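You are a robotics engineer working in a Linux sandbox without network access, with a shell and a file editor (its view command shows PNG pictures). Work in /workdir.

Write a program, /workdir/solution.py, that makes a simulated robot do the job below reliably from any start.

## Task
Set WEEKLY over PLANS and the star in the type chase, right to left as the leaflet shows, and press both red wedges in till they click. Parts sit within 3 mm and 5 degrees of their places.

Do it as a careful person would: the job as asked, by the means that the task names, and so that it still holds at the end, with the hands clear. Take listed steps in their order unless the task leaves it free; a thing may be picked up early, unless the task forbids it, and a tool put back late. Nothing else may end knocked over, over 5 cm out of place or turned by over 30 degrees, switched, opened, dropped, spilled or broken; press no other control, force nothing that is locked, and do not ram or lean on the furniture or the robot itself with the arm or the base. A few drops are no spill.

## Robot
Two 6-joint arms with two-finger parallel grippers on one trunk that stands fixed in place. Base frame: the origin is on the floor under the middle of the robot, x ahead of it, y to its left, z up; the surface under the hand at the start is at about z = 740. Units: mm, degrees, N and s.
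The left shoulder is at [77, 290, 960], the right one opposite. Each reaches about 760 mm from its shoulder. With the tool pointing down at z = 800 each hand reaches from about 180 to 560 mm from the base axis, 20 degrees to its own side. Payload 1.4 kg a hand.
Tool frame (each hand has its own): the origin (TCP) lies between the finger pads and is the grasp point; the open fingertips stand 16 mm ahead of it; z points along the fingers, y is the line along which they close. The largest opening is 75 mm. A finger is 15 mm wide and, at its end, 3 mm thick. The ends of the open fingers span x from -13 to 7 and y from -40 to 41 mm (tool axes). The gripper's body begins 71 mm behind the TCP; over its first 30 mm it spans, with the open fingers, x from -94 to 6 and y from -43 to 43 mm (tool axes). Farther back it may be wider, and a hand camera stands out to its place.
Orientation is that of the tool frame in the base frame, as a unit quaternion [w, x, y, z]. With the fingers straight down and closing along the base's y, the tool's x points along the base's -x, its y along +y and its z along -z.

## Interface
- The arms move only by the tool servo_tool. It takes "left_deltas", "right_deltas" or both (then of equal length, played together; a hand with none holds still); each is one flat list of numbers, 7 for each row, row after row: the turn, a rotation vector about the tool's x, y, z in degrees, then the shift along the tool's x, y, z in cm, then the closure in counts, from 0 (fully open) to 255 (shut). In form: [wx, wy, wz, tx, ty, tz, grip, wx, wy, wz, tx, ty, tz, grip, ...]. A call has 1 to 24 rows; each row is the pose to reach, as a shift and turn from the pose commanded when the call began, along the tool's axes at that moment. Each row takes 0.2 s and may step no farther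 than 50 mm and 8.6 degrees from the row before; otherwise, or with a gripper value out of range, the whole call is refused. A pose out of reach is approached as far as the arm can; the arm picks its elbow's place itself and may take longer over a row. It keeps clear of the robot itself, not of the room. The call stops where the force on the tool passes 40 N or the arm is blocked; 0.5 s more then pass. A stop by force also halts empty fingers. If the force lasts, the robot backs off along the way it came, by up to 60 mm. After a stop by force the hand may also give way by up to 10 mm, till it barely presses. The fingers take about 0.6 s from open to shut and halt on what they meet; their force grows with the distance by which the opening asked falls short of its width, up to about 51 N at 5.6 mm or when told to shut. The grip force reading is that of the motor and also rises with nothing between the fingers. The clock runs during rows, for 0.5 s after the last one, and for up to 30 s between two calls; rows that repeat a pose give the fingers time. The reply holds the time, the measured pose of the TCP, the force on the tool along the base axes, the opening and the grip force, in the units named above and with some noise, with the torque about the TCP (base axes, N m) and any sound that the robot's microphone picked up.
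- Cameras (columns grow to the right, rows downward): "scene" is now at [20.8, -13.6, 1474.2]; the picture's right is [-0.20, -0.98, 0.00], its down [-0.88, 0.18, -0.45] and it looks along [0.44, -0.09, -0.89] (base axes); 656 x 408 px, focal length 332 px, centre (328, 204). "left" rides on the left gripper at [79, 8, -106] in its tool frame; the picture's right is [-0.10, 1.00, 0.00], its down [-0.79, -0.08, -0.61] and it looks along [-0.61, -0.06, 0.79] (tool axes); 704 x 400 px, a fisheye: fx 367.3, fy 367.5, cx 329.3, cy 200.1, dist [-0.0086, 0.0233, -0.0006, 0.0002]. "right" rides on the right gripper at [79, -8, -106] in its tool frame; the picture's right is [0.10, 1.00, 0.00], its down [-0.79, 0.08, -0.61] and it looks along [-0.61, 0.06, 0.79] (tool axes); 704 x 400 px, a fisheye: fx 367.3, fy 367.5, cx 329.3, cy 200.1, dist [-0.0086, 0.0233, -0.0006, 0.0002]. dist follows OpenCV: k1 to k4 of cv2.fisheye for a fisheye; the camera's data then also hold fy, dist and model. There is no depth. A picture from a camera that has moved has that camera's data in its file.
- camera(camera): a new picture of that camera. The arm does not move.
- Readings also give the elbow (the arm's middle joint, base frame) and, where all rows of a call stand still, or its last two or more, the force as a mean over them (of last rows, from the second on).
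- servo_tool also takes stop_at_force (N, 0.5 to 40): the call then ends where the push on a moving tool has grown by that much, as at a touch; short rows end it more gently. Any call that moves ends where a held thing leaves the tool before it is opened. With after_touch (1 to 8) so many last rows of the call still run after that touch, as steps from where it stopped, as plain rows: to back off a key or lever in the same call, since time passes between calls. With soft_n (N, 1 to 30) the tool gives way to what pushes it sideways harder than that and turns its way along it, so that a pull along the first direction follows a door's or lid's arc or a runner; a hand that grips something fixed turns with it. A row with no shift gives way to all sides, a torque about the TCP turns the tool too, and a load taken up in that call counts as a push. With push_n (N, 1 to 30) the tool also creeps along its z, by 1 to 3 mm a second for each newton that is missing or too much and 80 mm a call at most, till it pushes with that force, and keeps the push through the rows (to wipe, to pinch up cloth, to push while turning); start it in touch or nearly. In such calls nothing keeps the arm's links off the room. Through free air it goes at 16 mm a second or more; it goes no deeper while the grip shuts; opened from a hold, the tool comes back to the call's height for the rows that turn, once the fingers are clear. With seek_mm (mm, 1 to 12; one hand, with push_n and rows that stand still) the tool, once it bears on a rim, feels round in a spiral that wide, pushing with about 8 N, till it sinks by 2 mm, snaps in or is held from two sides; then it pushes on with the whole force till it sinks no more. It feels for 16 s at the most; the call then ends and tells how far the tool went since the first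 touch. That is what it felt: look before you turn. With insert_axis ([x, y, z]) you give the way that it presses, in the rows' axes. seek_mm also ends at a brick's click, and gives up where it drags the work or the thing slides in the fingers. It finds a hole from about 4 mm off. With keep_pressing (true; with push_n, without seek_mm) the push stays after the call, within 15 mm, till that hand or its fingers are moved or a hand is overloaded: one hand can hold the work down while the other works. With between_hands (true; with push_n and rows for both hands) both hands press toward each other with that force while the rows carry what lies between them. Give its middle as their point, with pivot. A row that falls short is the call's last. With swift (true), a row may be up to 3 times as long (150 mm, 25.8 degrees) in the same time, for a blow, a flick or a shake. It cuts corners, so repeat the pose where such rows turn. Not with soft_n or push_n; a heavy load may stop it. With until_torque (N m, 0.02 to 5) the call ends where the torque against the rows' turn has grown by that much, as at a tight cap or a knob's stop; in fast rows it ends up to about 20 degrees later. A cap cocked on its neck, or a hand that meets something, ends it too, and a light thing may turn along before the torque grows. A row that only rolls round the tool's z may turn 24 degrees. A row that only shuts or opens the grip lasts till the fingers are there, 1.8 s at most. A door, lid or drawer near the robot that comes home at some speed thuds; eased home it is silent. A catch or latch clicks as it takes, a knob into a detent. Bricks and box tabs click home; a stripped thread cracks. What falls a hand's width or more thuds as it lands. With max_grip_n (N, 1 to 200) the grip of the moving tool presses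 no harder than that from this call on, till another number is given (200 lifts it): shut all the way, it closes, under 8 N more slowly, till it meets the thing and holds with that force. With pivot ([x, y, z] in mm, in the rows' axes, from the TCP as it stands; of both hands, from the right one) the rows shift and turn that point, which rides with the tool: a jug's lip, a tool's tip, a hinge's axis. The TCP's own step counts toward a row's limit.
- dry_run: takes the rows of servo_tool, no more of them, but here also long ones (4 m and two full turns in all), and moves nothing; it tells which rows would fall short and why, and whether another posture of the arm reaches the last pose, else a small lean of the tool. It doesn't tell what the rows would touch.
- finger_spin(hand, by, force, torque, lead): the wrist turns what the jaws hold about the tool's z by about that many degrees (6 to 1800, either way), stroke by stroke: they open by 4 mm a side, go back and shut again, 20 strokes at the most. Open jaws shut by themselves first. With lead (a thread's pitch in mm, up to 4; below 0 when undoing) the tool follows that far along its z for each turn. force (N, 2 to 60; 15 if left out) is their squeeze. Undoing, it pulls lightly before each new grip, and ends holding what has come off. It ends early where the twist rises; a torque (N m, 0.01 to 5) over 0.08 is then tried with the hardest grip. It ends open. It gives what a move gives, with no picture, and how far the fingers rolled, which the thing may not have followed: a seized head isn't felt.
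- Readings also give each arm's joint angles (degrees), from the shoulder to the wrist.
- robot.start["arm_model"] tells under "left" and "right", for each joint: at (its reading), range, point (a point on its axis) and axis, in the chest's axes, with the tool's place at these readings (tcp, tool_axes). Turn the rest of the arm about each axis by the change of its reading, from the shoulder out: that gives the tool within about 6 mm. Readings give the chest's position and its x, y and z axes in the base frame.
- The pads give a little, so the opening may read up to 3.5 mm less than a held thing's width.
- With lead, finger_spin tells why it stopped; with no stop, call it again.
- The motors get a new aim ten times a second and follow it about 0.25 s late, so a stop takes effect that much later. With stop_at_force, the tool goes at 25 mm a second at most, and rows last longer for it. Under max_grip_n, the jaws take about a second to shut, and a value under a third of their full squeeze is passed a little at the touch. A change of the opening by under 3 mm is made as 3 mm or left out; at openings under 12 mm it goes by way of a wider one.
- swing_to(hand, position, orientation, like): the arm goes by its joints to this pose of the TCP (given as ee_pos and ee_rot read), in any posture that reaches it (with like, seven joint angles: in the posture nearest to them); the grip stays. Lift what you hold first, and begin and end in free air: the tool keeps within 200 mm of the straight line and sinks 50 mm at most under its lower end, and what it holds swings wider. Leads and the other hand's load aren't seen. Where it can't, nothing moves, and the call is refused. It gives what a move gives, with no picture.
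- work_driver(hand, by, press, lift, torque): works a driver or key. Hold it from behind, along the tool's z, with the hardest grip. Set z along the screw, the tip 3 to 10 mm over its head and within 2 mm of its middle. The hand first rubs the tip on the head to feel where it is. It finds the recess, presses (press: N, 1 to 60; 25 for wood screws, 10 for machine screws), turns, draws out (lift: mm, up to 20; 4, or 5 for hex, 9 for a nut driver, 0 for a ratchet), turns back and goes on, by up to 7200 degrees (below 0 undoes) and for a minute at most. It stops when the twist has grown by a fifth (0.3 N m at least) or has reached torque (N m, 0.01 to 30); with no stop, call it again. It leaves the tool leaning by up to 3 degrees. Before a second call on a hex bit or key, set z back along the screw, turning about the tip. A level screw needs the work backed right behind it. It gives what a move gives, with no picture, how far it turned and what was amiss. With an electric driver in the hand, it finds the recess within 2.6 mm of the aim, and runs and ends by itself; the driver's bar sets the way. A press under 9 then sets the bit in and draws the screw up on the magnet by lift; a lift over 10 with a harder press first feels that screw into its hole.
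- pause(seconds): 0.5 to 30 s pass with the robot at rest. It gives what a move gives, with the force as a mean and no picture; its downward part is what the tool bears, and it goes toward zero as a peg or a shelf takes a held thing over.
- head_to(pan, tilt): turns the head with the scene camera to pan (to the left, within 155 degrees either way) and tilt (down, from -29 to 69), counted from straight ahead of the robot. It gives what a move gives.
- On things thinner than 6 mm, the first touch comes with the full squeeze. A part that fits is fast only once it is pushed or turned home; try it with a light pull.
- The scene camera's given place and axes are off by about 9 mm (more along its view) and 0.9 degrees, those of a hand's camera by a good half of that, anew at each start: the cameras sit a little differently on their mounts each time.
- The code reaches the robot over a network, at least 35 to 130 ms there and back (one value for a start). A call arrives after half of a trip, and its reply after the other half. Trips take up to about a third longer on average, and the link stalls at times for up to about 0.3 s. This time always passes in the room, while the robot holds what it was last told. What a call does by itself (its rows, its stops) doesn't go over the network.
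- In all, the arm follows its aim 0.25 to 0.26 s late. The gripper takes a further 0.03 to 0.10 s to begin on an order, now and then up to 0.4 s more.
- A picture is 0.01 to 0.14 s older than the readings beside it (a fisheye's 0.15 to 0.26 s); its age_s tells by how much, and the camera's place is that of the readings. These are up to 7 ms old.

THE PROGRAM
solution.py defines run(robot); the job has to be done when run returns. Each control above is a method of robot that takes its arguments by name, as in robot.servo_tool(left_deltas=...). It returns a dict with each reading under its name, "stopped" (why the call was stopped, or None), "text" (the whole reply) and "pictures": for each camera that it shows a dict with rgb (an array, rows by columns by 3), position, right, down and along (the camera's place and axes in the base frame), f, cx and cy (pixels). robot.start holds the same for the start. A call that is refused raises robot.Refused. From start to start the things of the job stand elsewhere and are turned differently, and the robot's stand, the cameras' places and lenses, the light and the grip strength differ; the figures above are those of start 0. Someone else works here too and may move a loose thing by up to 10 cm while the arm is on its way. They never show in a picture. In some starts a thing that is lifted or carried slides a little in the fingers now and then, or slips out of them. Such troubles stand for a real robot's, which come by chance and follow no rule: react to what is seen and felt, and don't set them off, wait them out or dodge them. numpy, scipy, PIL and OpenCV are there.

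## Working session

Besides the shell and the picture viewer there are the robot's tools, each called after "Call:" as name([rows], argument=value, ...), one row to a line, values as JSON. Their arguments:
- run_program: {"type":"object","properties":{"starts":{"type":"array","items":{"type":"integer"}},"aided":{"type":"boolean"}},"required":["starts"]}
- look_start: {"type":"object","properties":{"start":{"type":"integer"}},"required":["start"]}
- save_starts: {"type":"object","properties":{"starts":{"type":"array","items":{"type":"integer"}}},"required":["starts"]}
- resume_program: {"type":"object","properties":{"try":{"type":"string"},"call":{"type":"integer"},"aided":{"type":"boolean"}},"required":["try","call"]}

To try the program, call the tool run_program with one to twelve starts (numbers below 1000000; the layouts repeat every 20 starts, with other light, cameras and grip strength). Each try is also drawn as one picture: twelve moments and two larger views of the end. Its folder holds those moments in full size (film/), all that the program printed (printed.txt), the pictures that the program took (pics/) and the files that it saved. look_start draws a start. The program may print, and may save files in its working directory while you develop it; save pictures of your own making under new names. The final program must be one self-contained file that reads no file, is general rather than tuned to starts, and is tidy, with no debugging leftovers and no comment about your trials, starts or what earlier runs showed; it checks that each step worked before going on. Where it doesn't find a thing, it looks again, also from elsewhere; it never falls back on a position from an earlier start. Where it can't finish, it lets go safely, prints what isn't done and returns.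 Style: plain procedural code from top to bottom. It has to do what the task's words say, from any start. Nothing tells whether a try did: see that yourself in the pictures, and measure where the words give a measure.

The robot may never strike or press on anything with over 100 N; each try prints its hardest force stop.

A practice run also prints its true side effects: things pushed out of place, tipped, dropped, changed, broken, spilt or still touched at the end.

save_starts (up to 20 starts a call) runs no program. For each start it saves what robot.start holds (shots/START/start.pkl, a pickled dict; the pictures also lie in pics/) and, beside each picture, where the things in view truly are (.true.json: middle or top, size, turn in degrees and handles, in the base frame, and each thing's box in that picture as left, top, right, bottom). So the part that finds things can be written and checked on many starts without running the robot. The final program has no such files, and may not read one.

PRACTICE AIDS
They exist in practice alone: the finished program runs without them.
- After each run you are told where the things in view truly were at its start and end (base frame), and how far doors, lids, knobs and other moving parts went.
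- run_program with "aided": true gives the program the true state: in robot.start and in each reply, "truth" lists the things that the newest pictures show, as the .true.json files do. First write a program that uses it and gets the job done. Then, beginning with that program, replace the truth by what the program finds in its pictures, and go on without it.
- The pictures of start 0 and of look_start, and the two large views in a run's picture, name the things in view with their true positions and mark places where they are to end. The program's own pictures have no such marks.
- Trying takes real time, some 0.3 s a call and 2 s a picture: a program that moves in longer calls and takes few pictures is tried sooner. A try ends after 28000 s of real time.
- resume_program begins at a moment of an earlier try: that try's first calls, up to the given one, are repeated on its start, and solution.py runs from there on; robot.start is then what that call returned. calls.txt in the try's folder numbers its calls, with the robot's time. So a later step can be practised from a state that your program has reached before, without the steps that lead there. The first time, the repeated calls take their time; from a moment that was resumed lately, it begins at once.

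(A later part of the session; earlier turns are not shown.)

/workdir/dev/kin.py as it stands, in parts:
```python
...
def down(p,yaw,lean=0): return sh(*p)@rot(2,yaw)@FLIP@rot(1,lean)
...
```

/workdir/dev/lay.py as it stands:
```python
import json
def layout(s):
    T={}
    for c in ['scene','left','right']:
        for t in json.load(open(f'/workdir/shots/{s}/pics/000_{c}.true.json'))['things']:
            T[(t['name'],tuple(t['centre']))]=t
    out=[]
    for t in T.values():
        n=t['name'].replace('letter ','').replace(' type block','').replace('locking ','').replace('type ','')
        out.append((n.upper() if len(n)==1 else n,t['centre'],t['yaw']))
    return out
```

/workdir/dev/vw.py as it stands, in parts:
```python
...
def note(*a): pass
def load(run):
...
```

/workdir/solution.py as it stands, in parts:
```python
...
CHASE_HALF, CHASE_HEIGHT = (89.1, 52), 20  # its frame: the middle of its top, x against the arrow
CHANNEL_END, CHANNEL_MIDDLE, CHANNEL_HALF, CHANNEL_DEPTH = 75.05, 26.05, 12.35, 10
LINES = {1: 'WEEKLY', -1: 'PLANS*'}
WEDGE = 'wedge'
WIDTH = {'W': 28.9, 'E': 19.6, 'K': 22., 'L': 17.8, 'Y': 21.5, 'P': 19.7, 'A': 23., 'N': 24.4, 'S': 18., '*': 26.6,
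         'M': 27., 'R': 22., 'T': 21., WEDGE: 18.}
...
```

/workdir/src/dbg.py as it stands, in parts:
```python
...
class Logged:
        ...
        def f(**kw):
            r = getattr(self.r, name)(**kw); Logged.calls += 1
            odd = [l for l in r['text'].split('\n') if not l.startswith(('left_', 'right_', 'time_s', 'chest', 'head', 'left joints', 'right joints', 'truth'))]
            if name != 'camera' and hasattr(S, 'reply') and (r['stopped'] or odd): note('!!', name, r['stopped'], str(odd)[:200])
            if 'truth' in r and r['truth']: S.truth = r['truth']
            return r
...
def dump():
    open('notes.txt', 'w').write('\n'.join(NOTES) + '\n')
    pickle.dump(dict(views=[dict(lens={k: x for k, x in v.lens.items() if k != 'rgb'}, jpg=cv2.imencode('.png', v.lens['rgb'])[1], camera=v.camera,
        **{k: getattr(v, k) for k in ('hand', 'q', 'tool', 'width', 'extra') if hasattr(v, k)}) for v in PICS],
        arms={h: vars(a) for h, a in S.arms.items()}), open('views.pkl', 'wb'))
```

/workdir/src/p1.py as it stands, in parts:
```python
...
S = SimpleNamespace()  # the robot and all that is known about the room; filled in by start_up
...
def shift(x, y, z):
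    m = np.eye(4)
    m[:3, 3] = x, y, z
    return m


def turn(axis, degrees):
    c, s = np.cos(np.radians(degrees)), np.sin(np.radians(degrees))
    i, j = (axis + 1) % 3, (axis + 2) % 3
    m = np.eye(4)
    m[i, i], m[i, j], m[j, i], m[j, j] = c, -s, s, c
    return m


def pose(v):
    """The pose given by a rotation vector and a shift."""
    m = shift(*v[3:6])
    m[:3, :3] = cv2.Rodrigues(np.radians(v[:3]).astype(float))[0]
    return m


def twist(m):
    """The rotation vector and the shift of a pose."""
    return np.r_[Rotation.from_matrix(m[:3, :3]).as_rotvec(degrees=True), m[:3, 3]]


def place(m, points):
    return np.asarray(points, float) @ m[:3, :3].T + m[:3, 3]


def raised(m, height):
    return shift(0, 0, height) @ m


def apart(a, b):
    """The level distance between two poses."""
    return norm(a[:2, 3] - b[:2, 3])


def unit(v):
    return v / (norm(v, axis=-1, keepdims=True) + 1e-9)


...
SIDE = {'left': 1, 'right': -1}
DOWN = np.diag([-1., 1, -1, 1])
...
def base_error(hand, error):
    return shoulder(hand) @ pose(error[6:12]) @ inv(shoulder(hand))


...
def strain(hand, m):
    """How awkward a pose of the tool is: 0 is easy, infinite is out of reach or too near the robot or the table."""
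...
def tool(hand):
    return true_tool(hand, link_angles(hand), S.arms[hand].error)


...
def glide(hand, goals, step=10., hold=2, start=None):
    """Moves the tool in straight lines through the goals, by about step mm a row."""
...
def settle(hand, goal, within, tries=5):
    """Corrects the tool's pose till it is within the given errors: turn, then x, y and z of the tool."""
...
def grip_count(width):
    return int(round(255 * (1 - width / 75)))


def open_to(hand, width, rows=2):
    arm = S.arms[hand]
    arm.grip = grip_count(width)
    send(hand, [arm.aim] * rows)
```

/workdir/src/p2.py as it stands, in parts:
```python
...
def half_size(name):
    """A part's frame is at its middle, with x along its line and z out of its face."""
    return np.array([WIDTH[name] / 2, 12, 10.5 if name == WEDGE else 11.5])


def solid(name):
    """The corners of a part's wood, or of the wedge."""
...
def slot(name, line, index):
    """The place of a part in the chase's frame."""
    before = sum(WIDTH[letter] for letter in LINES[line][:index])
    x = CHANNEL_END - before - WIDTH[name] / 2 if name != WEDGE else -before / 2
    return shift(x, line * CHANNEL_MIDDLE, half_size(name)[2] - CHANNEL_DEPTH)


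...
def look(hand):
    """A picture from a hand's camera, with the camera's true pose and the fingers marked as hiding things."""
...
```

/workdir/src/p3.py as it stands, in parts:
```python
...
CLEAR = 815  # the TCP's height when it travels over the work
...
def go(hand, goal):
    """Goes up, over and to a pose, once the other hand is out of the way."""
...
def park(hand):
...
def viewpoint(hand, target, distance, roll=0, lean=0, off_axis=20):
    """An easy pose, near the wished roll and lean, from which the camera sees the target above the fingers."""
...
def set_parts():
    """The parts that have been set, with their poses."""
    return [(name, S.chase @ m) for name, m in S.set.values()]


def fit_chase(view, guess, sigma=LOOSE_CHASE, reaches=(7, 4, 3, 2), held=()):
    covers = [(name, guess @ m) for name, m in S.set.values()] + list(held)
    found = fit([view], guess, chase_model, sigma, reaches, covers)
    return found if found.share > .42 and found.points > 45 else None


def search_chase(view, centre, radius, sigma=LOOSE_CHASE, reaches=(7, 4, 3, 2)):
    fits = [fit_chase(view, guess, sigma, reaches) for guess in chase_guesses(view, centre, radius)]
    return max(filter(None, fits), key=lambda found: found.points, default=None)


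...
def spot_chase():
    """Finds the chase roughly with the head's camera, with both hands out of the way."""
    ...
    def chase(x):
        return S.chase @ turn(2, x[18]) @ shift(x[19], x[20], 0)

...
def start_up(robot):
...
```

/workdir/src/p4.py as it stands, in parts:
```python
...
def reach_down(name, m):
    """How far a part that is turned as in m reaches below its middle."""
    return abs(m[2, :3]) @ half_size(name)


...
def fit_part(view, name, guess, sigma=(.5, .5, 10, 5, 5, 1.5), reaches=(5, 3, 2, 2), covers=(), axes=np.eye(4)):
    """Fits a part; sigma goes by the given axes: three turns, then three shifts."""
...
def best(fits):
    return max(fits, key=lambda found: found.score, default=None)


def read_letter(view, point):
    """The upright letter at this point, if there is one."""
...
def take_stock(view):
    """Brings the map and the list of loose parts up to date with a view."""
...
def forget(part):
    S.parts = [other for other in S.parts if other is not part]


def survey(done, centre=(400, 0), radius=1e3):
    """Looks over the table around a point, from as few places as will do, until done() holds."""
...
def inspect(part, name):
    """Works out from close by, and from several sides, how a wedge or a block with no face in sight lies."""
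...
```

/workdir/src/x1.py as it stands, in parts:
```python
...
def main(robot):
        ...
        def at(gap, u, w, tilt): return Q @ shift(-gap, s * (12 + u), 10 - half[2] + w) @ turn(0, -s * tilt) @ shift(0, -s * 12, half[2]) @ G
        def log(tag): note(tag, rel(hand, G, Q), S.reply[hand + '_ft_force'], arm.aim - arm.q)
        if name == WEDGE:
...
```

```bash
cd /workdir/src; cat > p5.py <<'E'
# ---------------------------------------------------------------- planning a move

FINGERTIP = np.array([(x, 0, 16 - back) for back in range(20) for x in (6, -8.5 - .85 * back)])
# Points on the hand: tool x, y, z, and by which share of the opening they move along y.
HAND_POINTS = np.array([(x, side * y, 16 - back, side / 2) for back in (0, 8, 17, 29, 44) for side in (-1, 1)
                        for x in np.linspace(-8.5 - .85 * back, 6, 3 + back // 9) for y in (0, 3 + .17 * back)]
                       + [(x, y, -71, 0) for x in range(-94, 7, 20) for y in range(-43, 44, 17)]
                       + [(x, y, -88, 0) for x in (64, 84, 104) for y in (-22, 0, 22)])
ABOVE = 38  # from this height a grip or a setting is aimed
DETOUR = 7  # what it costs to put a part down on the way


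def obstacles(skip=None):
    """The chase and all the parts but one, as boxes: their inverse poses and half sizes."""
    parts = [(part.name, part.pose) for part in S.parts if part is not skip] + set_parts()
    poses = [m for _, m in parts] + [raised(S.chase, -CHASE_HEIGHT / 2)]
    return inv(poses), np.array([half_size(name) for name, _ in parts] + [(*CHASE_HALF, CHASE_HEIGHT / 2)])


def crowding(m, opening, boxes):
    """How near the hand at pose m comes to the boxes: 0 is clear of them, infinite is in one."""
    points = HAND_POINTS[:, :3] + np.outer(HAND_POINTS[:, 3], [0, opening, 0])
    poses, halves = boxes[0] @ m, boxes[1]
    near = norm(poses[:, :3, 3], axis=1) < 125 + halves[:, 0]
    local = points @ poses[near, :3, :3].transpose(0, 2, 1) + poses[near, None, :3, 3]
    room = (abs(local) - halves[near, None]).max(2).min(initial=9)
    return np.inf if room < -1.5 else max(0, 4 - room) ** 2 / 3


def opening_for(m, size, boxes):
    """The cost of taking a thing of that size at pose m, and how wide to open for it."""
    return min((crowding(m, size + spare, boxes) + cost, size + spare) for spare, cost in ((13, 0), (8, 1)))


def handling(hand, m, size, boxes):
    cost = strain(hand, m)
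    return cost if cost == np.inf else cost + strain(hand, raised(m, ABOVE)) + opening_for(m, size, boxes)[0]


def upright(m):
    return m[2, 2] > .7


def size_between(name, grip):
    return abs(grip[:3, 1]) @ half_size(name) * 2


def level_grips(name, m):
    """The grips from above on a part that rests as in m: (cost, the tool's pose in the part's frame).

    Where a grip is fit for setting the part, the fingers do not stand out toward the letter before it.
    """
    grips = []
    for side in (side for side in TURNS if upright(m @ inv(side))):
        half, ahead = abs(side[:3, :3]) @ half_size(name), round(side[0, 0]) * upright(side)
        for lean, (depth, cost) in itertools.product(range(-30, 31, 6), ((8.5 if name == WEDGE else 10, 0), (6, 4))):
            grip = DOWN @ turn(1, lean)
            tip = place(grip, FINGERTIP)
            z = half[2] - depth - tip[:, 2].min()
            xs = tip[tip[:, 2] + z < half[2] - 1.5 * (name != WEDGE), 0]
            x = -(xs.min() + xs.max()) / 2
            if ahead:
                x = ahead * min(ahead * x, half[0] - 2.5 - (ahead * xs).max())
            grips.append((cost + abs(lean) / 12, inv(side) @ shift(x, 0, z) @ grip))
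    return grips


def tipping_grips(m):
    """The slanting grips by which a part that rests as in m can be turned toward face up."""
    grips = [(abs(abs(lean) - 40) / 4, inv(side) @ DOWN @ turn(1, lean) @ shift(1, 0, -14.5))
             for side in TURNS if upright(m @ inv(side)) for lean in (-45, -40, -35, -30, 30, 35, 40, 45)]
    return [(cost, grip) for cost, grip in grips if abs(grip[2, 1]) < .1 and (m[2, 2] < -.7 or grip[2, 2] < -.3)]


def ways_to_set(name, target, boxes):
    """The cheapest ways to hold a part while it is set at the target: (cost, hand, grip)."""
    ways = [(cost + handling(hand, target @ grip, 24, boxes) + crowding(target @ grip, 24, boxes), hand, grip)
            for cost, grip in level_grips(name, np.eye(4)) if abs(grip[1, 1]) > .9 for hand in SIDE]
    return sorted((way for way in ways if way[0] < 30), key=lambda way: way[0])[:40]


def direct_move(name, m, ways, boxes):
    """The cheapest move that takes a part from pose m right into its place."""
    move = SimpleNamespace(cost=np.inf)
    for cost, hand, grip in ways if upright(m) else []:
        for held in [m, m @ turn(2, 180)] if name in ('N', WEDGE) else [m]:
            total = cost + handling(hand, held @ grip, 24, boxes) if cost < move.cost else np.inf
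            if total < move.cost:
                move = SimpleNamespace(cost=total, hand=hand, grip=grip, pose=held, rest=None)
    return move


def still_to_do(name, m, ways, boxes):
    """What it will cost to get a part into its place once it rests at pose m."""
    if upright(m):
        return min(direct_move(name, m, ways[:14], boxes).cost, 2 * DETOUR + norm(m[:2, 3] - [380, 0]) / 40)
    tipping = [handling(hand, m @ grip, size_between(name, grip), boxes)
               for cost, grip in tipping_grips(m) if cost == 0 for hand in SIDE]
    return min(tipping) + 3 * DETOUR * (1 if m[2, 2] > -.7 else 2)


def letting_go(name, rest, hand, grip, boxes):
    """The cost of bringing a part to its resting pose, and the pose in which it is let go for that.

    Where the hand cannot lean so far, the part is let go on an edge, from which it settles by itself.
    """
    m = rest @ grip
    lean, options = np.degrees(np.arccos(np.clip(-m[2, 2], -1, 1))), [(np.inf, rest)]
    for tilt in [0] if lean < 36 else [lean - limit for limit in (45, 40, 35, 30) if 0 <= lean - limit < 26]:
        held = shift(*rest[:3, 3]) @ pose([*unit(np.cross(m[:3, 2], [0, 0, -1])) * tilt, 0, 0, 0])
        held = held @ shift(*-rest[:3, 3]) @ rest
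        held = raised(held, rest[2, 3] - reach_down(name, rest) - place(held, solid(name))[:, 2].min()) if tilt else rest
        cost = handling(hand, held @ grip, size_between(name, grip), boxes)
        options.append((cost + (tilt / (7 if name == WEDGE else 10)) ** 2, held))
    return min(options, key=lambda option: option[0])


def staged_move(part, ways, boxes, limit):
    """The cheapest move that puts a part down where, and so turned that, it is easier to go on with."""
    name, m = part.name, part.pose
    grips = level_grips(name, m) + ([] if upright(m) else tipping_grips(m))
    picks = [(cost + handling(hand, m @ grip, size_between(name, grip), boxes), hand, grip)
             for cost, grip in grips for hand in SIDE]
    picks = sorted((pick for pick in picks if pick[0] < 40), key=lambda pick: pick[0])
    sides = [side for side in SIDES_UP if side[2, :3] @ m[2, :3] > .7 or -.1 < side[2, 2] - m[2, 2] - .6 < .9]
    rests = [shift(x, y, z + reach_down(name, side)) @ turn(2, yaw) @ side
             for x, y, z in free_spots() for side in sides for yaw in range(0, 360, 30)]
    move = SimpleNamespace(cost=limit)
    for onward, rest in sorted(((DETOUR + still_to_do(name, rest, ways, boxes) + apart(rest, m) / 400, rest)
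                                for rest in rests), key=lambda option: option[0]):
        fitting = [pick for pick in picks if (rest @ pick[2])[2, 2] < -.35 and abs((rest @ pick[2])[2, 1]) < .1]
        for cost, hand, grip in fitting[:24]:
            if onward + cost < move.cost:
                last, held = letting_go(name, rest, hand, grip, boxes)
                if onward + cost + last < move.cost:
                    move = SimpleNamespace(cost=onward + cost + last, hand=hand, grip=grip, pose=m, rest=rest,
                                           let_go=held)
    return move


def plan(parts, target):
    """The best next move toward having one of the parts, which are all alike, at the target; or None."""
    moves = []
    for staged in False, True:
        for part in parts:
            boxes, limit = obstacles(part), min([move.cost for move in moves], default=np.inf)
            ways = ways_to_set(part.name, target, boxes)
            if ways and not staged:
                moves.append(direct_move(part.name, part.pose, ways, boxes))
            elif ways and limit > ways[0][0] + DETOUR + 1:
                moves.append(staged_move(part, ways, boxes, limit))
            else:
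                continue
            moves[-1].part = part
    return min((move for move in moves if hasattr(move, 'hand')), key=lambda move: move.cost, default=None)
E
cat > p6.py <<'E'
# ---------------------------------------------------------------- taking a part and putting it down

def holding(hand, name, grip):
    return -3.5 < S.arms[hand].width - size_between(name, grip) < 2


def relax(hand):
    """Takes the push off the hand."""
    glide(hand, [tool(hand)])


def let_go(hand, opening):
    relax(hand)
    open_to(hand, opening, 3)
    here = tool(hand)
    glide(hand, [raised(here, 16), raised(here, max(ABOVE, CLEAR - here[2, 3]))], 8, hold=3)


def sight_again(view, part, expected):
    """The part as this view shows it, if it is still about where it was expected."""
    if part.name != WEDGE and upright(expected):
        found = read_letter(view, expected[:3, 3])
        if found and found.name == 'N' and found.pose[:2, 0] @ expected[:2, 0] < 0:
            found.pose = found.pose @ turn(2, 180)
    else:
        found = best(fit_part(view, part.name, shift(x, y, 0) @ expected)
                     for x, y in itertools.product((-3, 0, 3), repeat=2))
    if found and found.name == part.name and found.share > .28:
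        found = fit_part(view, part.name, found.pose, (1, 1, 5, 4, 4, 2.5), (3, 2, 2))
        change = twist(inv(expected) @ found.pose)
        note('sight', found.share, change, truth_of(part.name, found.pose))
        if norm(change[:3]) < 12 and norm(change[3:]) < 12:
            return found.pose


def pick(move):
    """Takes the part as planned and lifts it; where it is not as it was seen, looks for it anew."""
    hand, part, grip, arm = move.hand, move.part, move.grip, S.arms[move.hand]
    size = size_between(part.name, grip)
    arm.grip = grip_count(size + 24)
    go(hand, raised(move.pose @ grip, ABOVE))
    view = look(hand)
    m = sight_again(view, part, move.pose)
    take_stock(view)
    S.trail = move.pose[:2, 3]
    S.parts = [other for other in S.parts if apart(other.pose, move.pose if m is None else m) > 14]
    if m is None:
        note('not there')
        return False
    cost, opening = opening_for(m @ grip, size, obstacles())
    if cost > move.cost + 8 or strain(hand, m @ grip) == np.inf:
        part.pose = m
        S.parts.append(part)
        note('crowded', cost)
        return False
    arm.grip = grip_count(opening)
    glide(hand, [raised(m @ grip, 17)])
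    settle(hand, raised(m @ grip, 17), (1.5, 2, (opening - size) / 8, 3))
    if glide(hand, [m @ grip], 6):
        settle(hand, m @ grip, (1.2, 1.5, 1.3, 1.5), 3)
    miss = twist(inv(m @ grip) @ tool(hand))
    note('down', miss)
    if arm.lost or norm(miss[3:]) > 4.5:
        let_go(hand, opening)
        return False
    open_to(hand, 0, 3)
    miss = twist(inv(m @ grip) @ tool(hand))
    move.grip = grip @ shift(miss[3], 0, miss[5]) @ turn(1, miss[1])
    note('grip', arm.width, miss)
    if not holding(hand, part.name, grip):
        let_go(hand, max(opening, arm.width + 8))
        return False
    arm.stopped_at = None
    return True


def carry(hand, name, grip, goal):
    """Takes the held part to the goal; returns a view from there and the grip as it now is, or None if it fell."""
    arm = S.arms[hand]
    go(hand, goal @ grip)
    if not holding(hand, name, grip):
        S.trail = (tool(hand) if arm.stopped_at is None else arm.stopped_at)[:2, 3]
        note('dropped', arm.width, S.trail)
        if arm.width > 5:
            put_down_anywhere(hand)
        return None
    view = look(hand)
    held = view.tool @ inv(grip)
    kept = fit_part(view, name, held, (.3, 1.5, .3, .8, .3, .8), (3, 2, 2), axes=view.tool)
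    slid = best(fit_part(view, name, view.tool @ pose([0, pitch, 0, x, 0, z]) @ inv(grip), (.3, 4, .3, 2, .3, 2),
                         (4, 3, 2, 2), axes=view.tool)
                for pitch, x, z in itertools.product((-10, 0, 10), (-3, 0, 3), (-2, 2, 6)))
    found = slid if slid.share > kept.share + .1 else kept
    note('inhand', kept.share, twist(inv(held) @ kept.pose), slid.share, twist(inv(held) @ slid.pose), truth_of(name, held))
    view.extra = [(name, found.pose)]
    return view, inv(found.pose) @ view.tool


def put_down_anywhere(hand):
    """Puts down whatever the hand holds, however it is held, at a free spot."""
    here, boxes = tool(hand), obstacles()
    goals = [shift(x, y, z + 29) @ turn(2, yaw) @ shift(*-here[:3, 3]) @ here
             for x, y, z in free_spots() for yaw in range(0, 360, 30)]
    costs = [handling(hand, goal, 26, boxes) + apart(goal, here) / 200 for goal in goals]
    goal = goals[int(np.argmin(costs))] if goals and min(costs) < np.inf else here
    go(hand, raised(goal, max(0, CLEAR - goal[2, 3])))
    glide(hand, [raised(goal, -4)], 5)
    let_go(hand, 46)
    S.trail = goal[:2, 3]


def put_down(move):
    hand, name = move.hand, move.part.name
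    carried = carry(hand, name, move.grip, raised(move.let_go, ABOVE + 12))
    if carried:
        goal = move.let_go @ carried[1]
        glide(hand, [raised(goal, 8)])
        glide(hand, [raised(goal, -2.5)], 4)
        note('put', twist(inv(goal) @ tool(hand)))
        let_go(hand, size_between(name, move.grip) + 14)
        S.trail = move.rest[:2, 3]
        take_stock(look(hand))


# ---------------------------------------------------------------- setting a part

def follow_chase(view, held=()):
    """Brings the chase's pose up to date with a view from close by."""
    fits = [fit_chase(view, S.chase @ shift(x, y, 0), (.3, .3, 1.5, 4, 4, 1.5), (6, 4, 3, 2), held)
            for x, y in ((0, 0), (-4, -3), (-4, 3), (4, -3), (4, 3))]
    found = max(filter(None, fits), key=lambda f: f.points, default=None)
    if found:
        note('chase', found.share, found.points, twist(inv(S.chase) @ found.pose), found.spread[3:])
        S.chase = found.pose
        view.extra = getattr(view, 'extra', []) + [('chase', S.chase)]
    return found is not None


def view_chase(hand):
    """A view of the whole chase from above; the chase is looked for if it is no longer where it was."""
    for attempt in range(3):
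        goal = viewpoint(hand, S.chase[:3, 3], 240, 0, 12 - 12 * attempt, 20)
        if goal is not None:
            go(hand, goal)
            view = look(hand)
            if follow_chase(view):
                return view
            found = search_chase(view, S.chase[:2, 3], 130)
            if found:
                S.chase = found.pose
                return view
        spot_chase()
    raise RuntimeError('the chase was lost from sight')


def place_in_line(name, line, index):
    """Where the part is to go in the chase's frame: against the letter before it; a wedge in the middle of its gap."""
    m = slot(name, line, index)
    behind = min(0, S.set[line, index - 1][1][0, 3] - slot(LINES[line][index - 1], line, index - 1)[0, 3]) if index else 0
    return shift(behind / 2 if name == WEDGE else behind, 0, 0) @ m


def lower_in(hand, name, grip, target, side):
    """Dips one edge of the held part into the channel, lays it against the wall and rights it, pushing down.

    Returns the commanded pose if the part is then down on the channel's floor.
    """
    half, gap = half_size(name), 0 if name == WEDGE else 4.5

    def at(across, height, tilt):
        edge = target @ shift(-gap, side * (half[1] + across), CHANNEL_DEPTH - half[2] + height)
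        return edge @ turn(0, -side * tilt) @ shift(0, -side * half[1], half[2]) @ grip

    def above_floor():
        return (inv(target) @ tool(hand) @ inv(grip))[2, 3]

    glide(hand, [at(-3, 17, 8), at(-3, 4, 8)])
    settle(hand, at(-3, 4, 8), (.7, 1.5, 1, 2))
    note('over', twist(inv(at(-3, 4, 8)) @ tool(hand)))
    last = at(.5, -15, 0)
    if not glide(hand, [at(-3, -4.5, 8), at(3, -6, 8), at(2.5, -9, 2), last], 2.5):
        return None
    note('home', twist(inv(target) @ tool(hand) @ inv(grip)), S.reply[hand + '_ft_force'])
    if above_floor() > 3:
        pushed = at(0, -20, 0)
        wiggle = [shift(*pushed[:3, 3]) @ turn(2, yaw) @ shift(*-pushed[:3, 3]) @ at(across, -20, 0)
                  for yaw, across in ((3, 1.5), (-3, 1.5), (-3, -2), (3, -2), (0, 0))]
        if not glide(hand, wiggle, 2.5, start=last):
            return None
        last = wiggle[-1]
        note('wiggled', twist(inv(target) @ tool(hand) @ inv(grip)), S.reply[hand + '_ft_force'])
    return last if above_floor() < (6 if name == WEDGE else 4) else None


def set_in(move, line, index):
    """Sets the held part in its place; returns whether it was let go there."""
    hand, name, grip = move.hand, move.part.name, move.grip
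    for attempt in range(4):
        carried = carry(hand, name, grip, raised(S.chase @ shift(-4, 0, 0) @ place_in_line(name, line, index), ABOVE))
        if not carried:
            return False
        view, grip = carried
        if not follow_chase(view, [(name, view.tool @ inv(grip))]):
            view_chase(hand)
            continue
        target = S.chase @ place_in_line(name, line, index)
        sides = sorted((1, -1), key=lambda side: strain(hand, target @ turn(0, -side * 8) @ grip) - .1 * side * line)
        last = lower_in(hand, name, grip, target, sides[attempt % 2])
        if last is None:
            relax(hand)
            continue
        if name == WEDGE:
            for depth in 10, 20, 35, 50, 65:
                goal = raised(target @ grip, -depth)
                glide(hand, [goal], 4, start=last)
                last = goal
                note('press', depth, twist(inv(target) @ tool(hand) @ inv(grip)), S.reply[hand + '_ft_force'])
        else:
            glide(hand, [S.chase @ shift(4, 0, -6) @ slot(name, line, index) @ grip], 2.5, start=last)
            note('slide', twist(inv(S.chase @ slot(name, line, index)) @ tool(hand) @ inv(grip)), S.reply[hand + '_ft_force'])
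        let_go(hand, 40)
        S.trail = target[:2, 3]
        return True
    put_down_anywhere(hand)
    return False


def seen_in_place(view, name, line, index):
    """The part's pose in the chase's frame, if the view shows it down in its channel and near its place."""
    home = slot(name, line, index)
    others = [(other, S.chase @ m) for key, (other, m) in S.set.items() if key != (line, index)]
    covers = [(other, m) for other, m in others
              if norm(m[:3, 3] - view.camera[:3, 3]) < norm((S.chase @ home)[:3, 3] - view.camera[:3, 3])]
    seated = best(fit_part(view, name, S.chase @ shift(x, 0, 0) @ home, (1, 1, 1, 3, .5, .6), (4, 3, 2, 2), covers,
                           S.chase) for x in (2, 0, -2, -5))
    free = best(fit_part(view, name, shift(0, 0, z) @ seated.pose, (5, 5, 5, 3, 3, 3), (5, 3, 2, 2), covers, S.chase)
                for z in (0, 4, 9))
    note('RESULT', name, seated.share, twist(inv(S.chase @ home) @ seated.pose), free.share, twist(inv(S.chase @ home) @ free.pose), truth_in_chase(name, home))
    view.extra = getattr(view, 'extra', []) + [(name, seated.pose)]
    off = twist(inv(S.chase @ home) @ free.pose)
    if seated.share > .25 and (free.share < seated.share + .15 or norm(off[:3]) < 4.5 and norm(off[4:]) < 2.5):
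        return inv(S.chase) @ seated.pose


# ---------------------------------------------------------------- the job

def loose(name):
    return [part for part in S.parts if part.name == name]


def find(name):
    """The loose parts of that name whose poses are known; they are looked for where there are none."""
    for radius in 0, 70, 160, 1e3:
        if radius and not loose(name):
            centre = (400, 0) if S.trail is None else S.trail
            survey(lambda: loose(name) or radius < 1e3 and any(norm(part.pose[:2, 3] - centre) < radius
                                                               for part in loose(BLANK)), centre, radius)
        doubtful = [part for part in loose(name) if not part.sure]
        if radius and name != WEDGE:
            doubtful += [part for part in loose(BLANK) if norm(part.pose[:2, 3] - centre) < radius] if not loose(name) else []
        for part in doubtful:
            if not any(other.sure for other in loose(name)) and any(part is other for other in S.parts):
                inspect(part, name)
        sure = [part for part in loose(name) if part.sure]
        if sure:
            return sure
    return []


def fill(name, line, index):
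    """Gets one part into its place, by as many moves as that takes."""
    S.trail = None
    for _ in range(14):
        parts = find(name)
        move = plan(parts, S.chase @ slot(name, line, index))
        if move is None:
            note('no move', name, len(parts))
            for part in parts:
                forget(part)
            continue
        note('=====', name, move.hand, move.cost, twist(move.pose), 'lean', np.degrees(np.arccos(-(move.pose @ move.grip)[2, 2])), None if move.rest is None else twist(move.let_go))
        if not pick(move):
            continue
        if move.rest is not None:
            put_down(move)
        elif set_in(move, line, index):
            view = look(move.hand)
            S.set[line, index] = name, slot(name, line, index)
            if not follow_chase(view):
                view = view_chase(move.hand)
            m = seen_in_place(view, name, line, index)
            if m is not None and m[0, 3] > slot(name, line, index)[0, 3] - (2.5 if index >= 5 else 7):
                S.set[line, index] = name, m
                return
            del S.set[line, index]
            take_stock(view)
    raise RuntimeError(f'the {name} of {LINES[line]} could not be set')


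def all_found():
    return len([part for part in S.parts if part.name != BLANK]) >= 17


def run_job(robot):
    start_up(robot)
    survey(all_found)
    for line, letters in LINES.items():
        for index, name in enumerate(letters):
            fill(name, line, index)
    for line in LINES:
        fill(WEDGE, line, 6)
    view = view_chase('left')
    for (line, index), (name, _) in S.set.items():
        seen_in_place(view, name, line, index)
    for hand in SIDE:
        park(hand)
E
cat >> dbg.py <<'E'

def tname(t):
    n = t['name'].replace('letter ', '').replace(' type block', '').replace('locking ', '')
    return '*' if n == 'star' else n.upper() if len(n) == 1 else n
def tpose(t): return shift(*t['centre']) @ turn(2, t['yaw'])
def truth_of(name, m):
    T = [t for t in getattr(S, 'truth', []) if tname(t) == name]
    if not T: return ''
    t = min(T, key=lambda t: norm(m[:3, 3] - t['centre']))
    return 'T[%s tilt %s]' % (twist(inv(m) @ tpose(t))[2:], t['tilt'])
def truth_in_chase(name, home):
    C = [t for t in getattr(S, 'truth', []) if tname(t) == 'type chase']
    return truth_of(name, raised(tpose(C[0]), 10) @ home) if C else ''
def run(robot):
    try: run_job(Logged(robot))
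    finally: dump()
E
cat > ../dev/t4.py <<'E'
from vw import *
from lay import layout
load('009_start12')
for arm in S.arms.values(): arm.error=np.r_[.15,.9,0,0,0,0,0,-.95,0,0,0,0]
for h,arm in S.arms.items(): arm.base_inverse=inv(base_error(h,arm.error))
for s in map(int,sys.argv[1].split(',')):
    L=layout(s); c=[x for x in L if x[0]=='chase'][0]; S.chase=shift(c[1][0],c[1][1],760)@turn(2,c[2]); S.set={}
    S.parts=[SimpleNamespace(name='*' if n=='star' else n,pose=shift(*p)@turn(2,y),sure=True) for n,p,y in L if n in WIDTH or n=='star']
    S.votes[:]=0; S.votes[abs(MAP_Y)<140,:,0]=1; S.back=np.where(abs(MAP_Y-S.chase[1,3])<220,S.chase[0,3]+125,740)
    out=[]; t=time.time(); tm=0
    for name,line,index in [(n,l,i) for l in LINES for i,n in enumerate(LINES[l])]+[(WEDGE,l,6) for l in LINES]:
        o=name[0]
        for k in range(4):
            t1=time.time(); mv=plan(loose(name),S.chase@slot(name,line,index)); tm=max(tm,time.time()-t1)
            if mv is None: o+=':none' if loose(name) else ':?'; break
            o+=':%s%.0f'%(mv.hand[0],mv.cost)
            if mv.rest is None: forget(mv.part); break
            mv.part.pose=mv.rest
        S.set[line,index]=name,slot(name,line,index); out.append(o)
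    print(s,' '.join(out),'| %.0fs max %.1f'%(time.time()-t,tm))
E
cd ../dev; export OMP_NUM_THREADS=1 OPENBLAS_NUM_THREADS=1; python3 t4.py 0,1,2,3,4,5,6,7,8,9 > /tmp/a 2>&1 & python3 t4.py 10,11,12,13,14,15,16,17,18,19 > /tmp/b 2>&1; wait; cat /tmp/a /tmp/b
```

```text
0 W:l9:r1 E:r1 E:l9:r1 K:r1 L:r1 Y:l1 P:l3 L:r1 A:r1 N:l2 S:r1 *:l32:l1 w:l2 w:l2 | 2s max 0.4
1 W:l2 E:r1 E:l3 K:r1 L:r1 Y:r3 P:l2 L:r4 A:r1 N:l1 S:r1 *:l1 w:l2 w:r3 | 1s max 0.2
2 W:l2 E:r1 E:r4 K:r9:r1 L:r1 Y:l1 P:l8:l1 L:r9:r1 A:r1 N:l1 S:r1 *:l1 w:l2 w:l2 | 2s max 0.3
3 W:l1 E:l1 E:r2 K:r9:l1 L:r3 Y:l3 P:l10:l1 L:r8 A:r9:l1 N:l1 S:l4 *:l1 w:l6 w:l3 | 2s max 0.3
4 W:l9:l2 E:r1 E:l9:r1 K:r1 L:r1 Y:l1 P:l2 L:r1 A:r1 N:l3 S:r2 *:l9:l1 w:l2 w:l3 | 2s max 0.3
5 W:l8:l1 E:r1 E:l2 K:r9:r1 L:r1 Y:l3 P:l1 L:r1 A:r9:l1 N:l2 S:r1 *:l2 w:r2 w:l3 | 2s max 0.3
6 W:l8:l1 E:l1 E:r9:l2 K:r2 L:r10:r3 Y:l12:l3 P:l1 L:r9:l1 A:r9:l1 N:l1 S:r3 *:l2 w:l4 w:l3 | 3s max 0.4
7 W:l1 E:l9:l1 E:r9:r1 K:r9:r1 L:r2 Y:l8:r1 P:l1 L:r10:l1 A:r9:r1 N:l1 S:r319 *:l8:r1 w:r3 w:l3 | 3s max 0.5
8 W:l1 E:r1 E:l8:r1 K:r2 L:r1 Y:r3 P:l8:r1 L:r1 A:r2 N:l2 S:r12:l3 *:l4 w:r4 w:l4 | 2s max 0.4
9 W:l9:r2 E:r1 E:l9:r1 K:r1 L:r1 Y:l1 P:l2 L:r1 A:r1 N:l1 S:r1 *:l10:l1 w:l2 w:l2 | 2s max 0.3
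10 W:l1 E:l1 E:r1 K:r1 L:r1 Y:l4 P:l1 L:r2 A:r1 N:l1 S:r1 *:l1 w:l2 w:l3 | 1s max 0.2
11 W:l3 E:l2 E:r9:l1 K:r2 L:r2 Y:l1 P:l1 L:r2 A:r9:r1 N:l1 S:r9 *:l1 w:l2 w:l2 | 2s max 0.4
12 W:l3 E:r9:r1 E:l9:r1 K:r2 L:r1 Y:r3 P:l6 L:r8:l1 A:r1 N:l2 S:r1 *:l2 w:r3 w:l4 | 2s max 0.5
13 W:l8:r1 E:r1 E:r5 K:r1 L:r1 Y:l2 P:l2 L:r1 A:r2 N:l2 S:r1 *:l8:r1 w:r2 w:l9:r2 | 2s max 0.4
14 W:l1 E:l1 E:r9:l1 K:r9:l1 L:r1 Y:l1 P:l10:r2 L:r10:r2 A:r10:r2 N:r3 S:r9:r1 *:l9:r1 w:l2 w:r4 | 3s max 0.4
15 W:l8:l1 E:r1 E:l1 K:r1 L:r2 Y:l8:l1 P:l1 L:r9:r1 A:r9:r1 N:l1 S:l2 *:r5 w:l4 w:l9 | 2s max 0.2
16 W:l2 E:l1 E:r9:r1 K:r1 L:r1 Y:l1 P:l3 L:r9:r1 A:r10:l1 N:l1 S:r1 *:l2 w:l2 w:l2 | 2s max 0.3
17 W:l11:r3 E:r10:r3 E:l10:r2 K:r2 L:r2 Y:l3 P:l10:r3 L:r11:r2 A:r11:r2 N:l12:r2 S:r1 *:l3 w:r2 w:l4 | 3s max 0.4
18 W:l8:r1 E:r1 E:l4 K:r9:r1 L:r1 Y:l8:r1 P:l2 L:r3 A:r4 N:r3 S:r2 *:r2 w:r2 w:l11:r4 | 3s max 0.5
19 W:l2 E:l9:l1 E:r9:l1 K:r2 L:r2 Y:l1 P:l9:l2 L:r2 A:r9:l1 N:l30:l1 S:r1 *:l8:l1 w:l2 w:l2 | 3s max 0.5
```

```bash
cd /workdir/src; cat > mk.sh <<'E'
cd /workdir/src; cat p[0-9].py dbg.py $1 > ../solution.py; python3 -m pyflakes ../solution.py 2>/dev/null | head; python3 -c "import ast;ast.parse(open('../solution.py').read())"
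E
for f in p[0-9].py; do python3 - $f <<'E'
import sys
s=open(sys.argv[1]).read().rstrip('\n')+'\n\n\n'; open(sys.argv[1],'w').write(s)
E
done; sh mk.sh
```

```text
(no output)
```

Call:
run_program(starts=[1,10], aided=true)

```text
start 1: the program ran to its end; ended at 1186 s after 614 calls; force stops 0; side effects: none; picture: runs/010_start1/film.png
truly, at the start (base frame, mm): type chase middle [389.0, -29.0, 750.0], turned -55.0 degrees; letter w type block middle [331.0, 335.0, 758.0], turned -27.0 degrees; letter e type block middle [445.0, -384.0, 758.0], turned 150.0 degrees; letter e type block middle [434.0, 385.0, 758.0], turned 119.0 degrees; letter k type block middle [310.0, -370.0, 758.0], turned -78.0 degrees; letter l type block middle [237.0, -214.0, 758.0], turned 97.0 degrees; letter y type block middle [333.0, 174.0, 758.0], turned 97.0 degrees; letter p type block middle [398.0, 340.0, 758.0], turned 21.0 degrees; letter l type block middle [309.0, -317.0, 758.0], turned 8.0 degrees; letter a type block middle [354.0, -344.0, 758.0], turned 121.0 degrees; letter n type block middle [357.0, 245.0, 758.0], turned -25.0 degrees; letter s type block middle [393.0, -275.0, 758.0], turned 40.0 degrees; star type block middle [353.0, 383.0, 758.0], turned -36.0 degrees; locking wedge middle [266.0, 233.0, 756.0], turned 163.0 degrees; locking wedge middle [221.0, 206.0, 756.0], turned 141.0 degrees; letter r type block middle [267.0, -367.0, 758.0], turned -86.0 degrees
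truly, at the end (base frame, mm): type chase middle [236.0, 13.0, 750.0], turned 138.0 degrees; letter w type block middle [174.0, 34.0, 762.0], turned 138.0 degrees; letter e type block middle [192.0, 18.0, 762.0], turned 138.0 degrees; letter e type block middle [206.0, 5.0, 762.0], turned 138.0 degrees; letter k type block middle [222.0, -9.0, 762.0], turned 138.0 degrees; letter l type block middle [219.0, 63.0, 762.0], turned 138.0 degrees; letter y type block middle [252.0, -36.0, 762.0], turned 138.0 degrees; letter p type block middle [205.0, 76.0, 762.0], turned 138.0 degrees; letter l type block middle [237.0, -23.0, 762.0], turned 138.0 degrees; letter a type block middle [235.0, 49.0, 762.0], turned 138.0 degrees; letter n type block middle [253.0, 33.0, 762.0], turned 138.0 degrees; letter s type block middle [268.0, 19.0, 762.0], turned 138.0 degrees; star type block middle [285.0, 4.0, 762.0], turned 138.0 degrees; locking wedge middle [267.0, -50.0, 761.0], turned -42.0 degrees; locking wedge middle [302.0, -11.0, 761.0], turned 139.0 degrees; letter r type block middle [265.0, -380.0, 758.0], turned -85.0 degrees

start 10: the program crashed; ended at 770 s after 370 calls; force stops 0; side effects: none; picture: runs/010_start10/film.png
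truly, at the start (base frame, mm): type chase middle [380.0, -7.0, 750.0], turned 39.0 degrees; letter w type block middle [325.0, 207.0, 758.0], turned -130.0 degrees; letter e type block middle [447.0, -384.0, 758.0], turned 92.0 degrees; letter e type block middle [425.0, 170.0, 758.0], turned -74.0 degrees; letter k type block middle [311.0, -314.0, 758.0], turned 63.0 degrees; letter l type block middle [396.0, -379.0, 758.0], turned -20.0 degrees; letter y type block middle [204.0, 317.0, 758.0], turned 157.0 degrees; letter p type block middle [409.0, 216.0, 758.0], turned 57.0 degrees; letter l type block middle [292.0, -425.0, 758.0], turned 29.0 degrees; letter a type block middle [401.0, -432.0, 758.0], turned -35.0 degrees; letter n type block middle [418.0, 261.0, 758.0], turned -84.0 degrees; letter s type block middle [295.0, -222.0, 758.0], turned -9.0 degrees; star type block middle [338.0, 343.0, 758.0], turned -21.0 degrees; locking wedge middle [296.0, 359.0, 755.0], turned -52.0 degrees; locking wedge middle [221.0, 197.0, 756.0], turned 14.0 degrees; letter r type block middle [246.0, -400.0, 758.0], turned -96.0 degrees
truly, at the end (base frame, mm): type chase middle [380.0, -7.0, 750.0], turned 39.0 degrees; letter e type block middle [375.0, 23.0, 762.0], turned 39.0 degrees; letter k type block middle [359.0, 10.0, 762.0], turned 39.0 degrees; letter l type block middle [314.0, 68.0, 775.0], turned 39.0 degrees; letter y type block middle [204.0, 317.0, 758.0], turned 157.0 degrees; letter p type block middle [409.0, 216.0, 758.0], turned 57.0 degrees; letter l type block middle [313.0, 69.0, 752.0], turned 39.0 degrees; letter a type block middle [401.0, -432.0, 758.0], turned -35.0 degrees; letter n type block middle [418.0, 261.0, 758.0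], turned -84.0 degrees; letter s type block middle [295.0, -222.0, 758.0], turned -9.0 degrees; star type block middle [338.0, 343.0, 758.0], turned -21.0 degrees; locking wedge middle [296.0, 359.0, 755.0], turned -52.0 degrees; locking wedge middle [221.0, 197.0, 756.0], turned 14.0 degrees; letter r type block middle [246.0, -400.0, 758.0], turned -96.0 degrees; first type tray middle [321.0, 262.0, 745.0], turned -94.0 degrees; second type tray middle [335.0, -343.0, 745.0], turned -100.0 degrees
Traceback (most recent call last):
  File "solution.py", line 1592, in run
    try: run_job(Logged(robot))
         ~~~~~~~^^^^^^^^^^^^^^^
  File "solution.py", line 1544, in run_job
    fill(name, line, index)
    ~~~~^^^^^^^^^^^^^^^^^^^
  File "solution.py", line 1532, in fill
    raise RuntimeError(f'the {name} of {LINES[line]} could not be set')
RuntimeError: the L of WEEKLY could not be set
```

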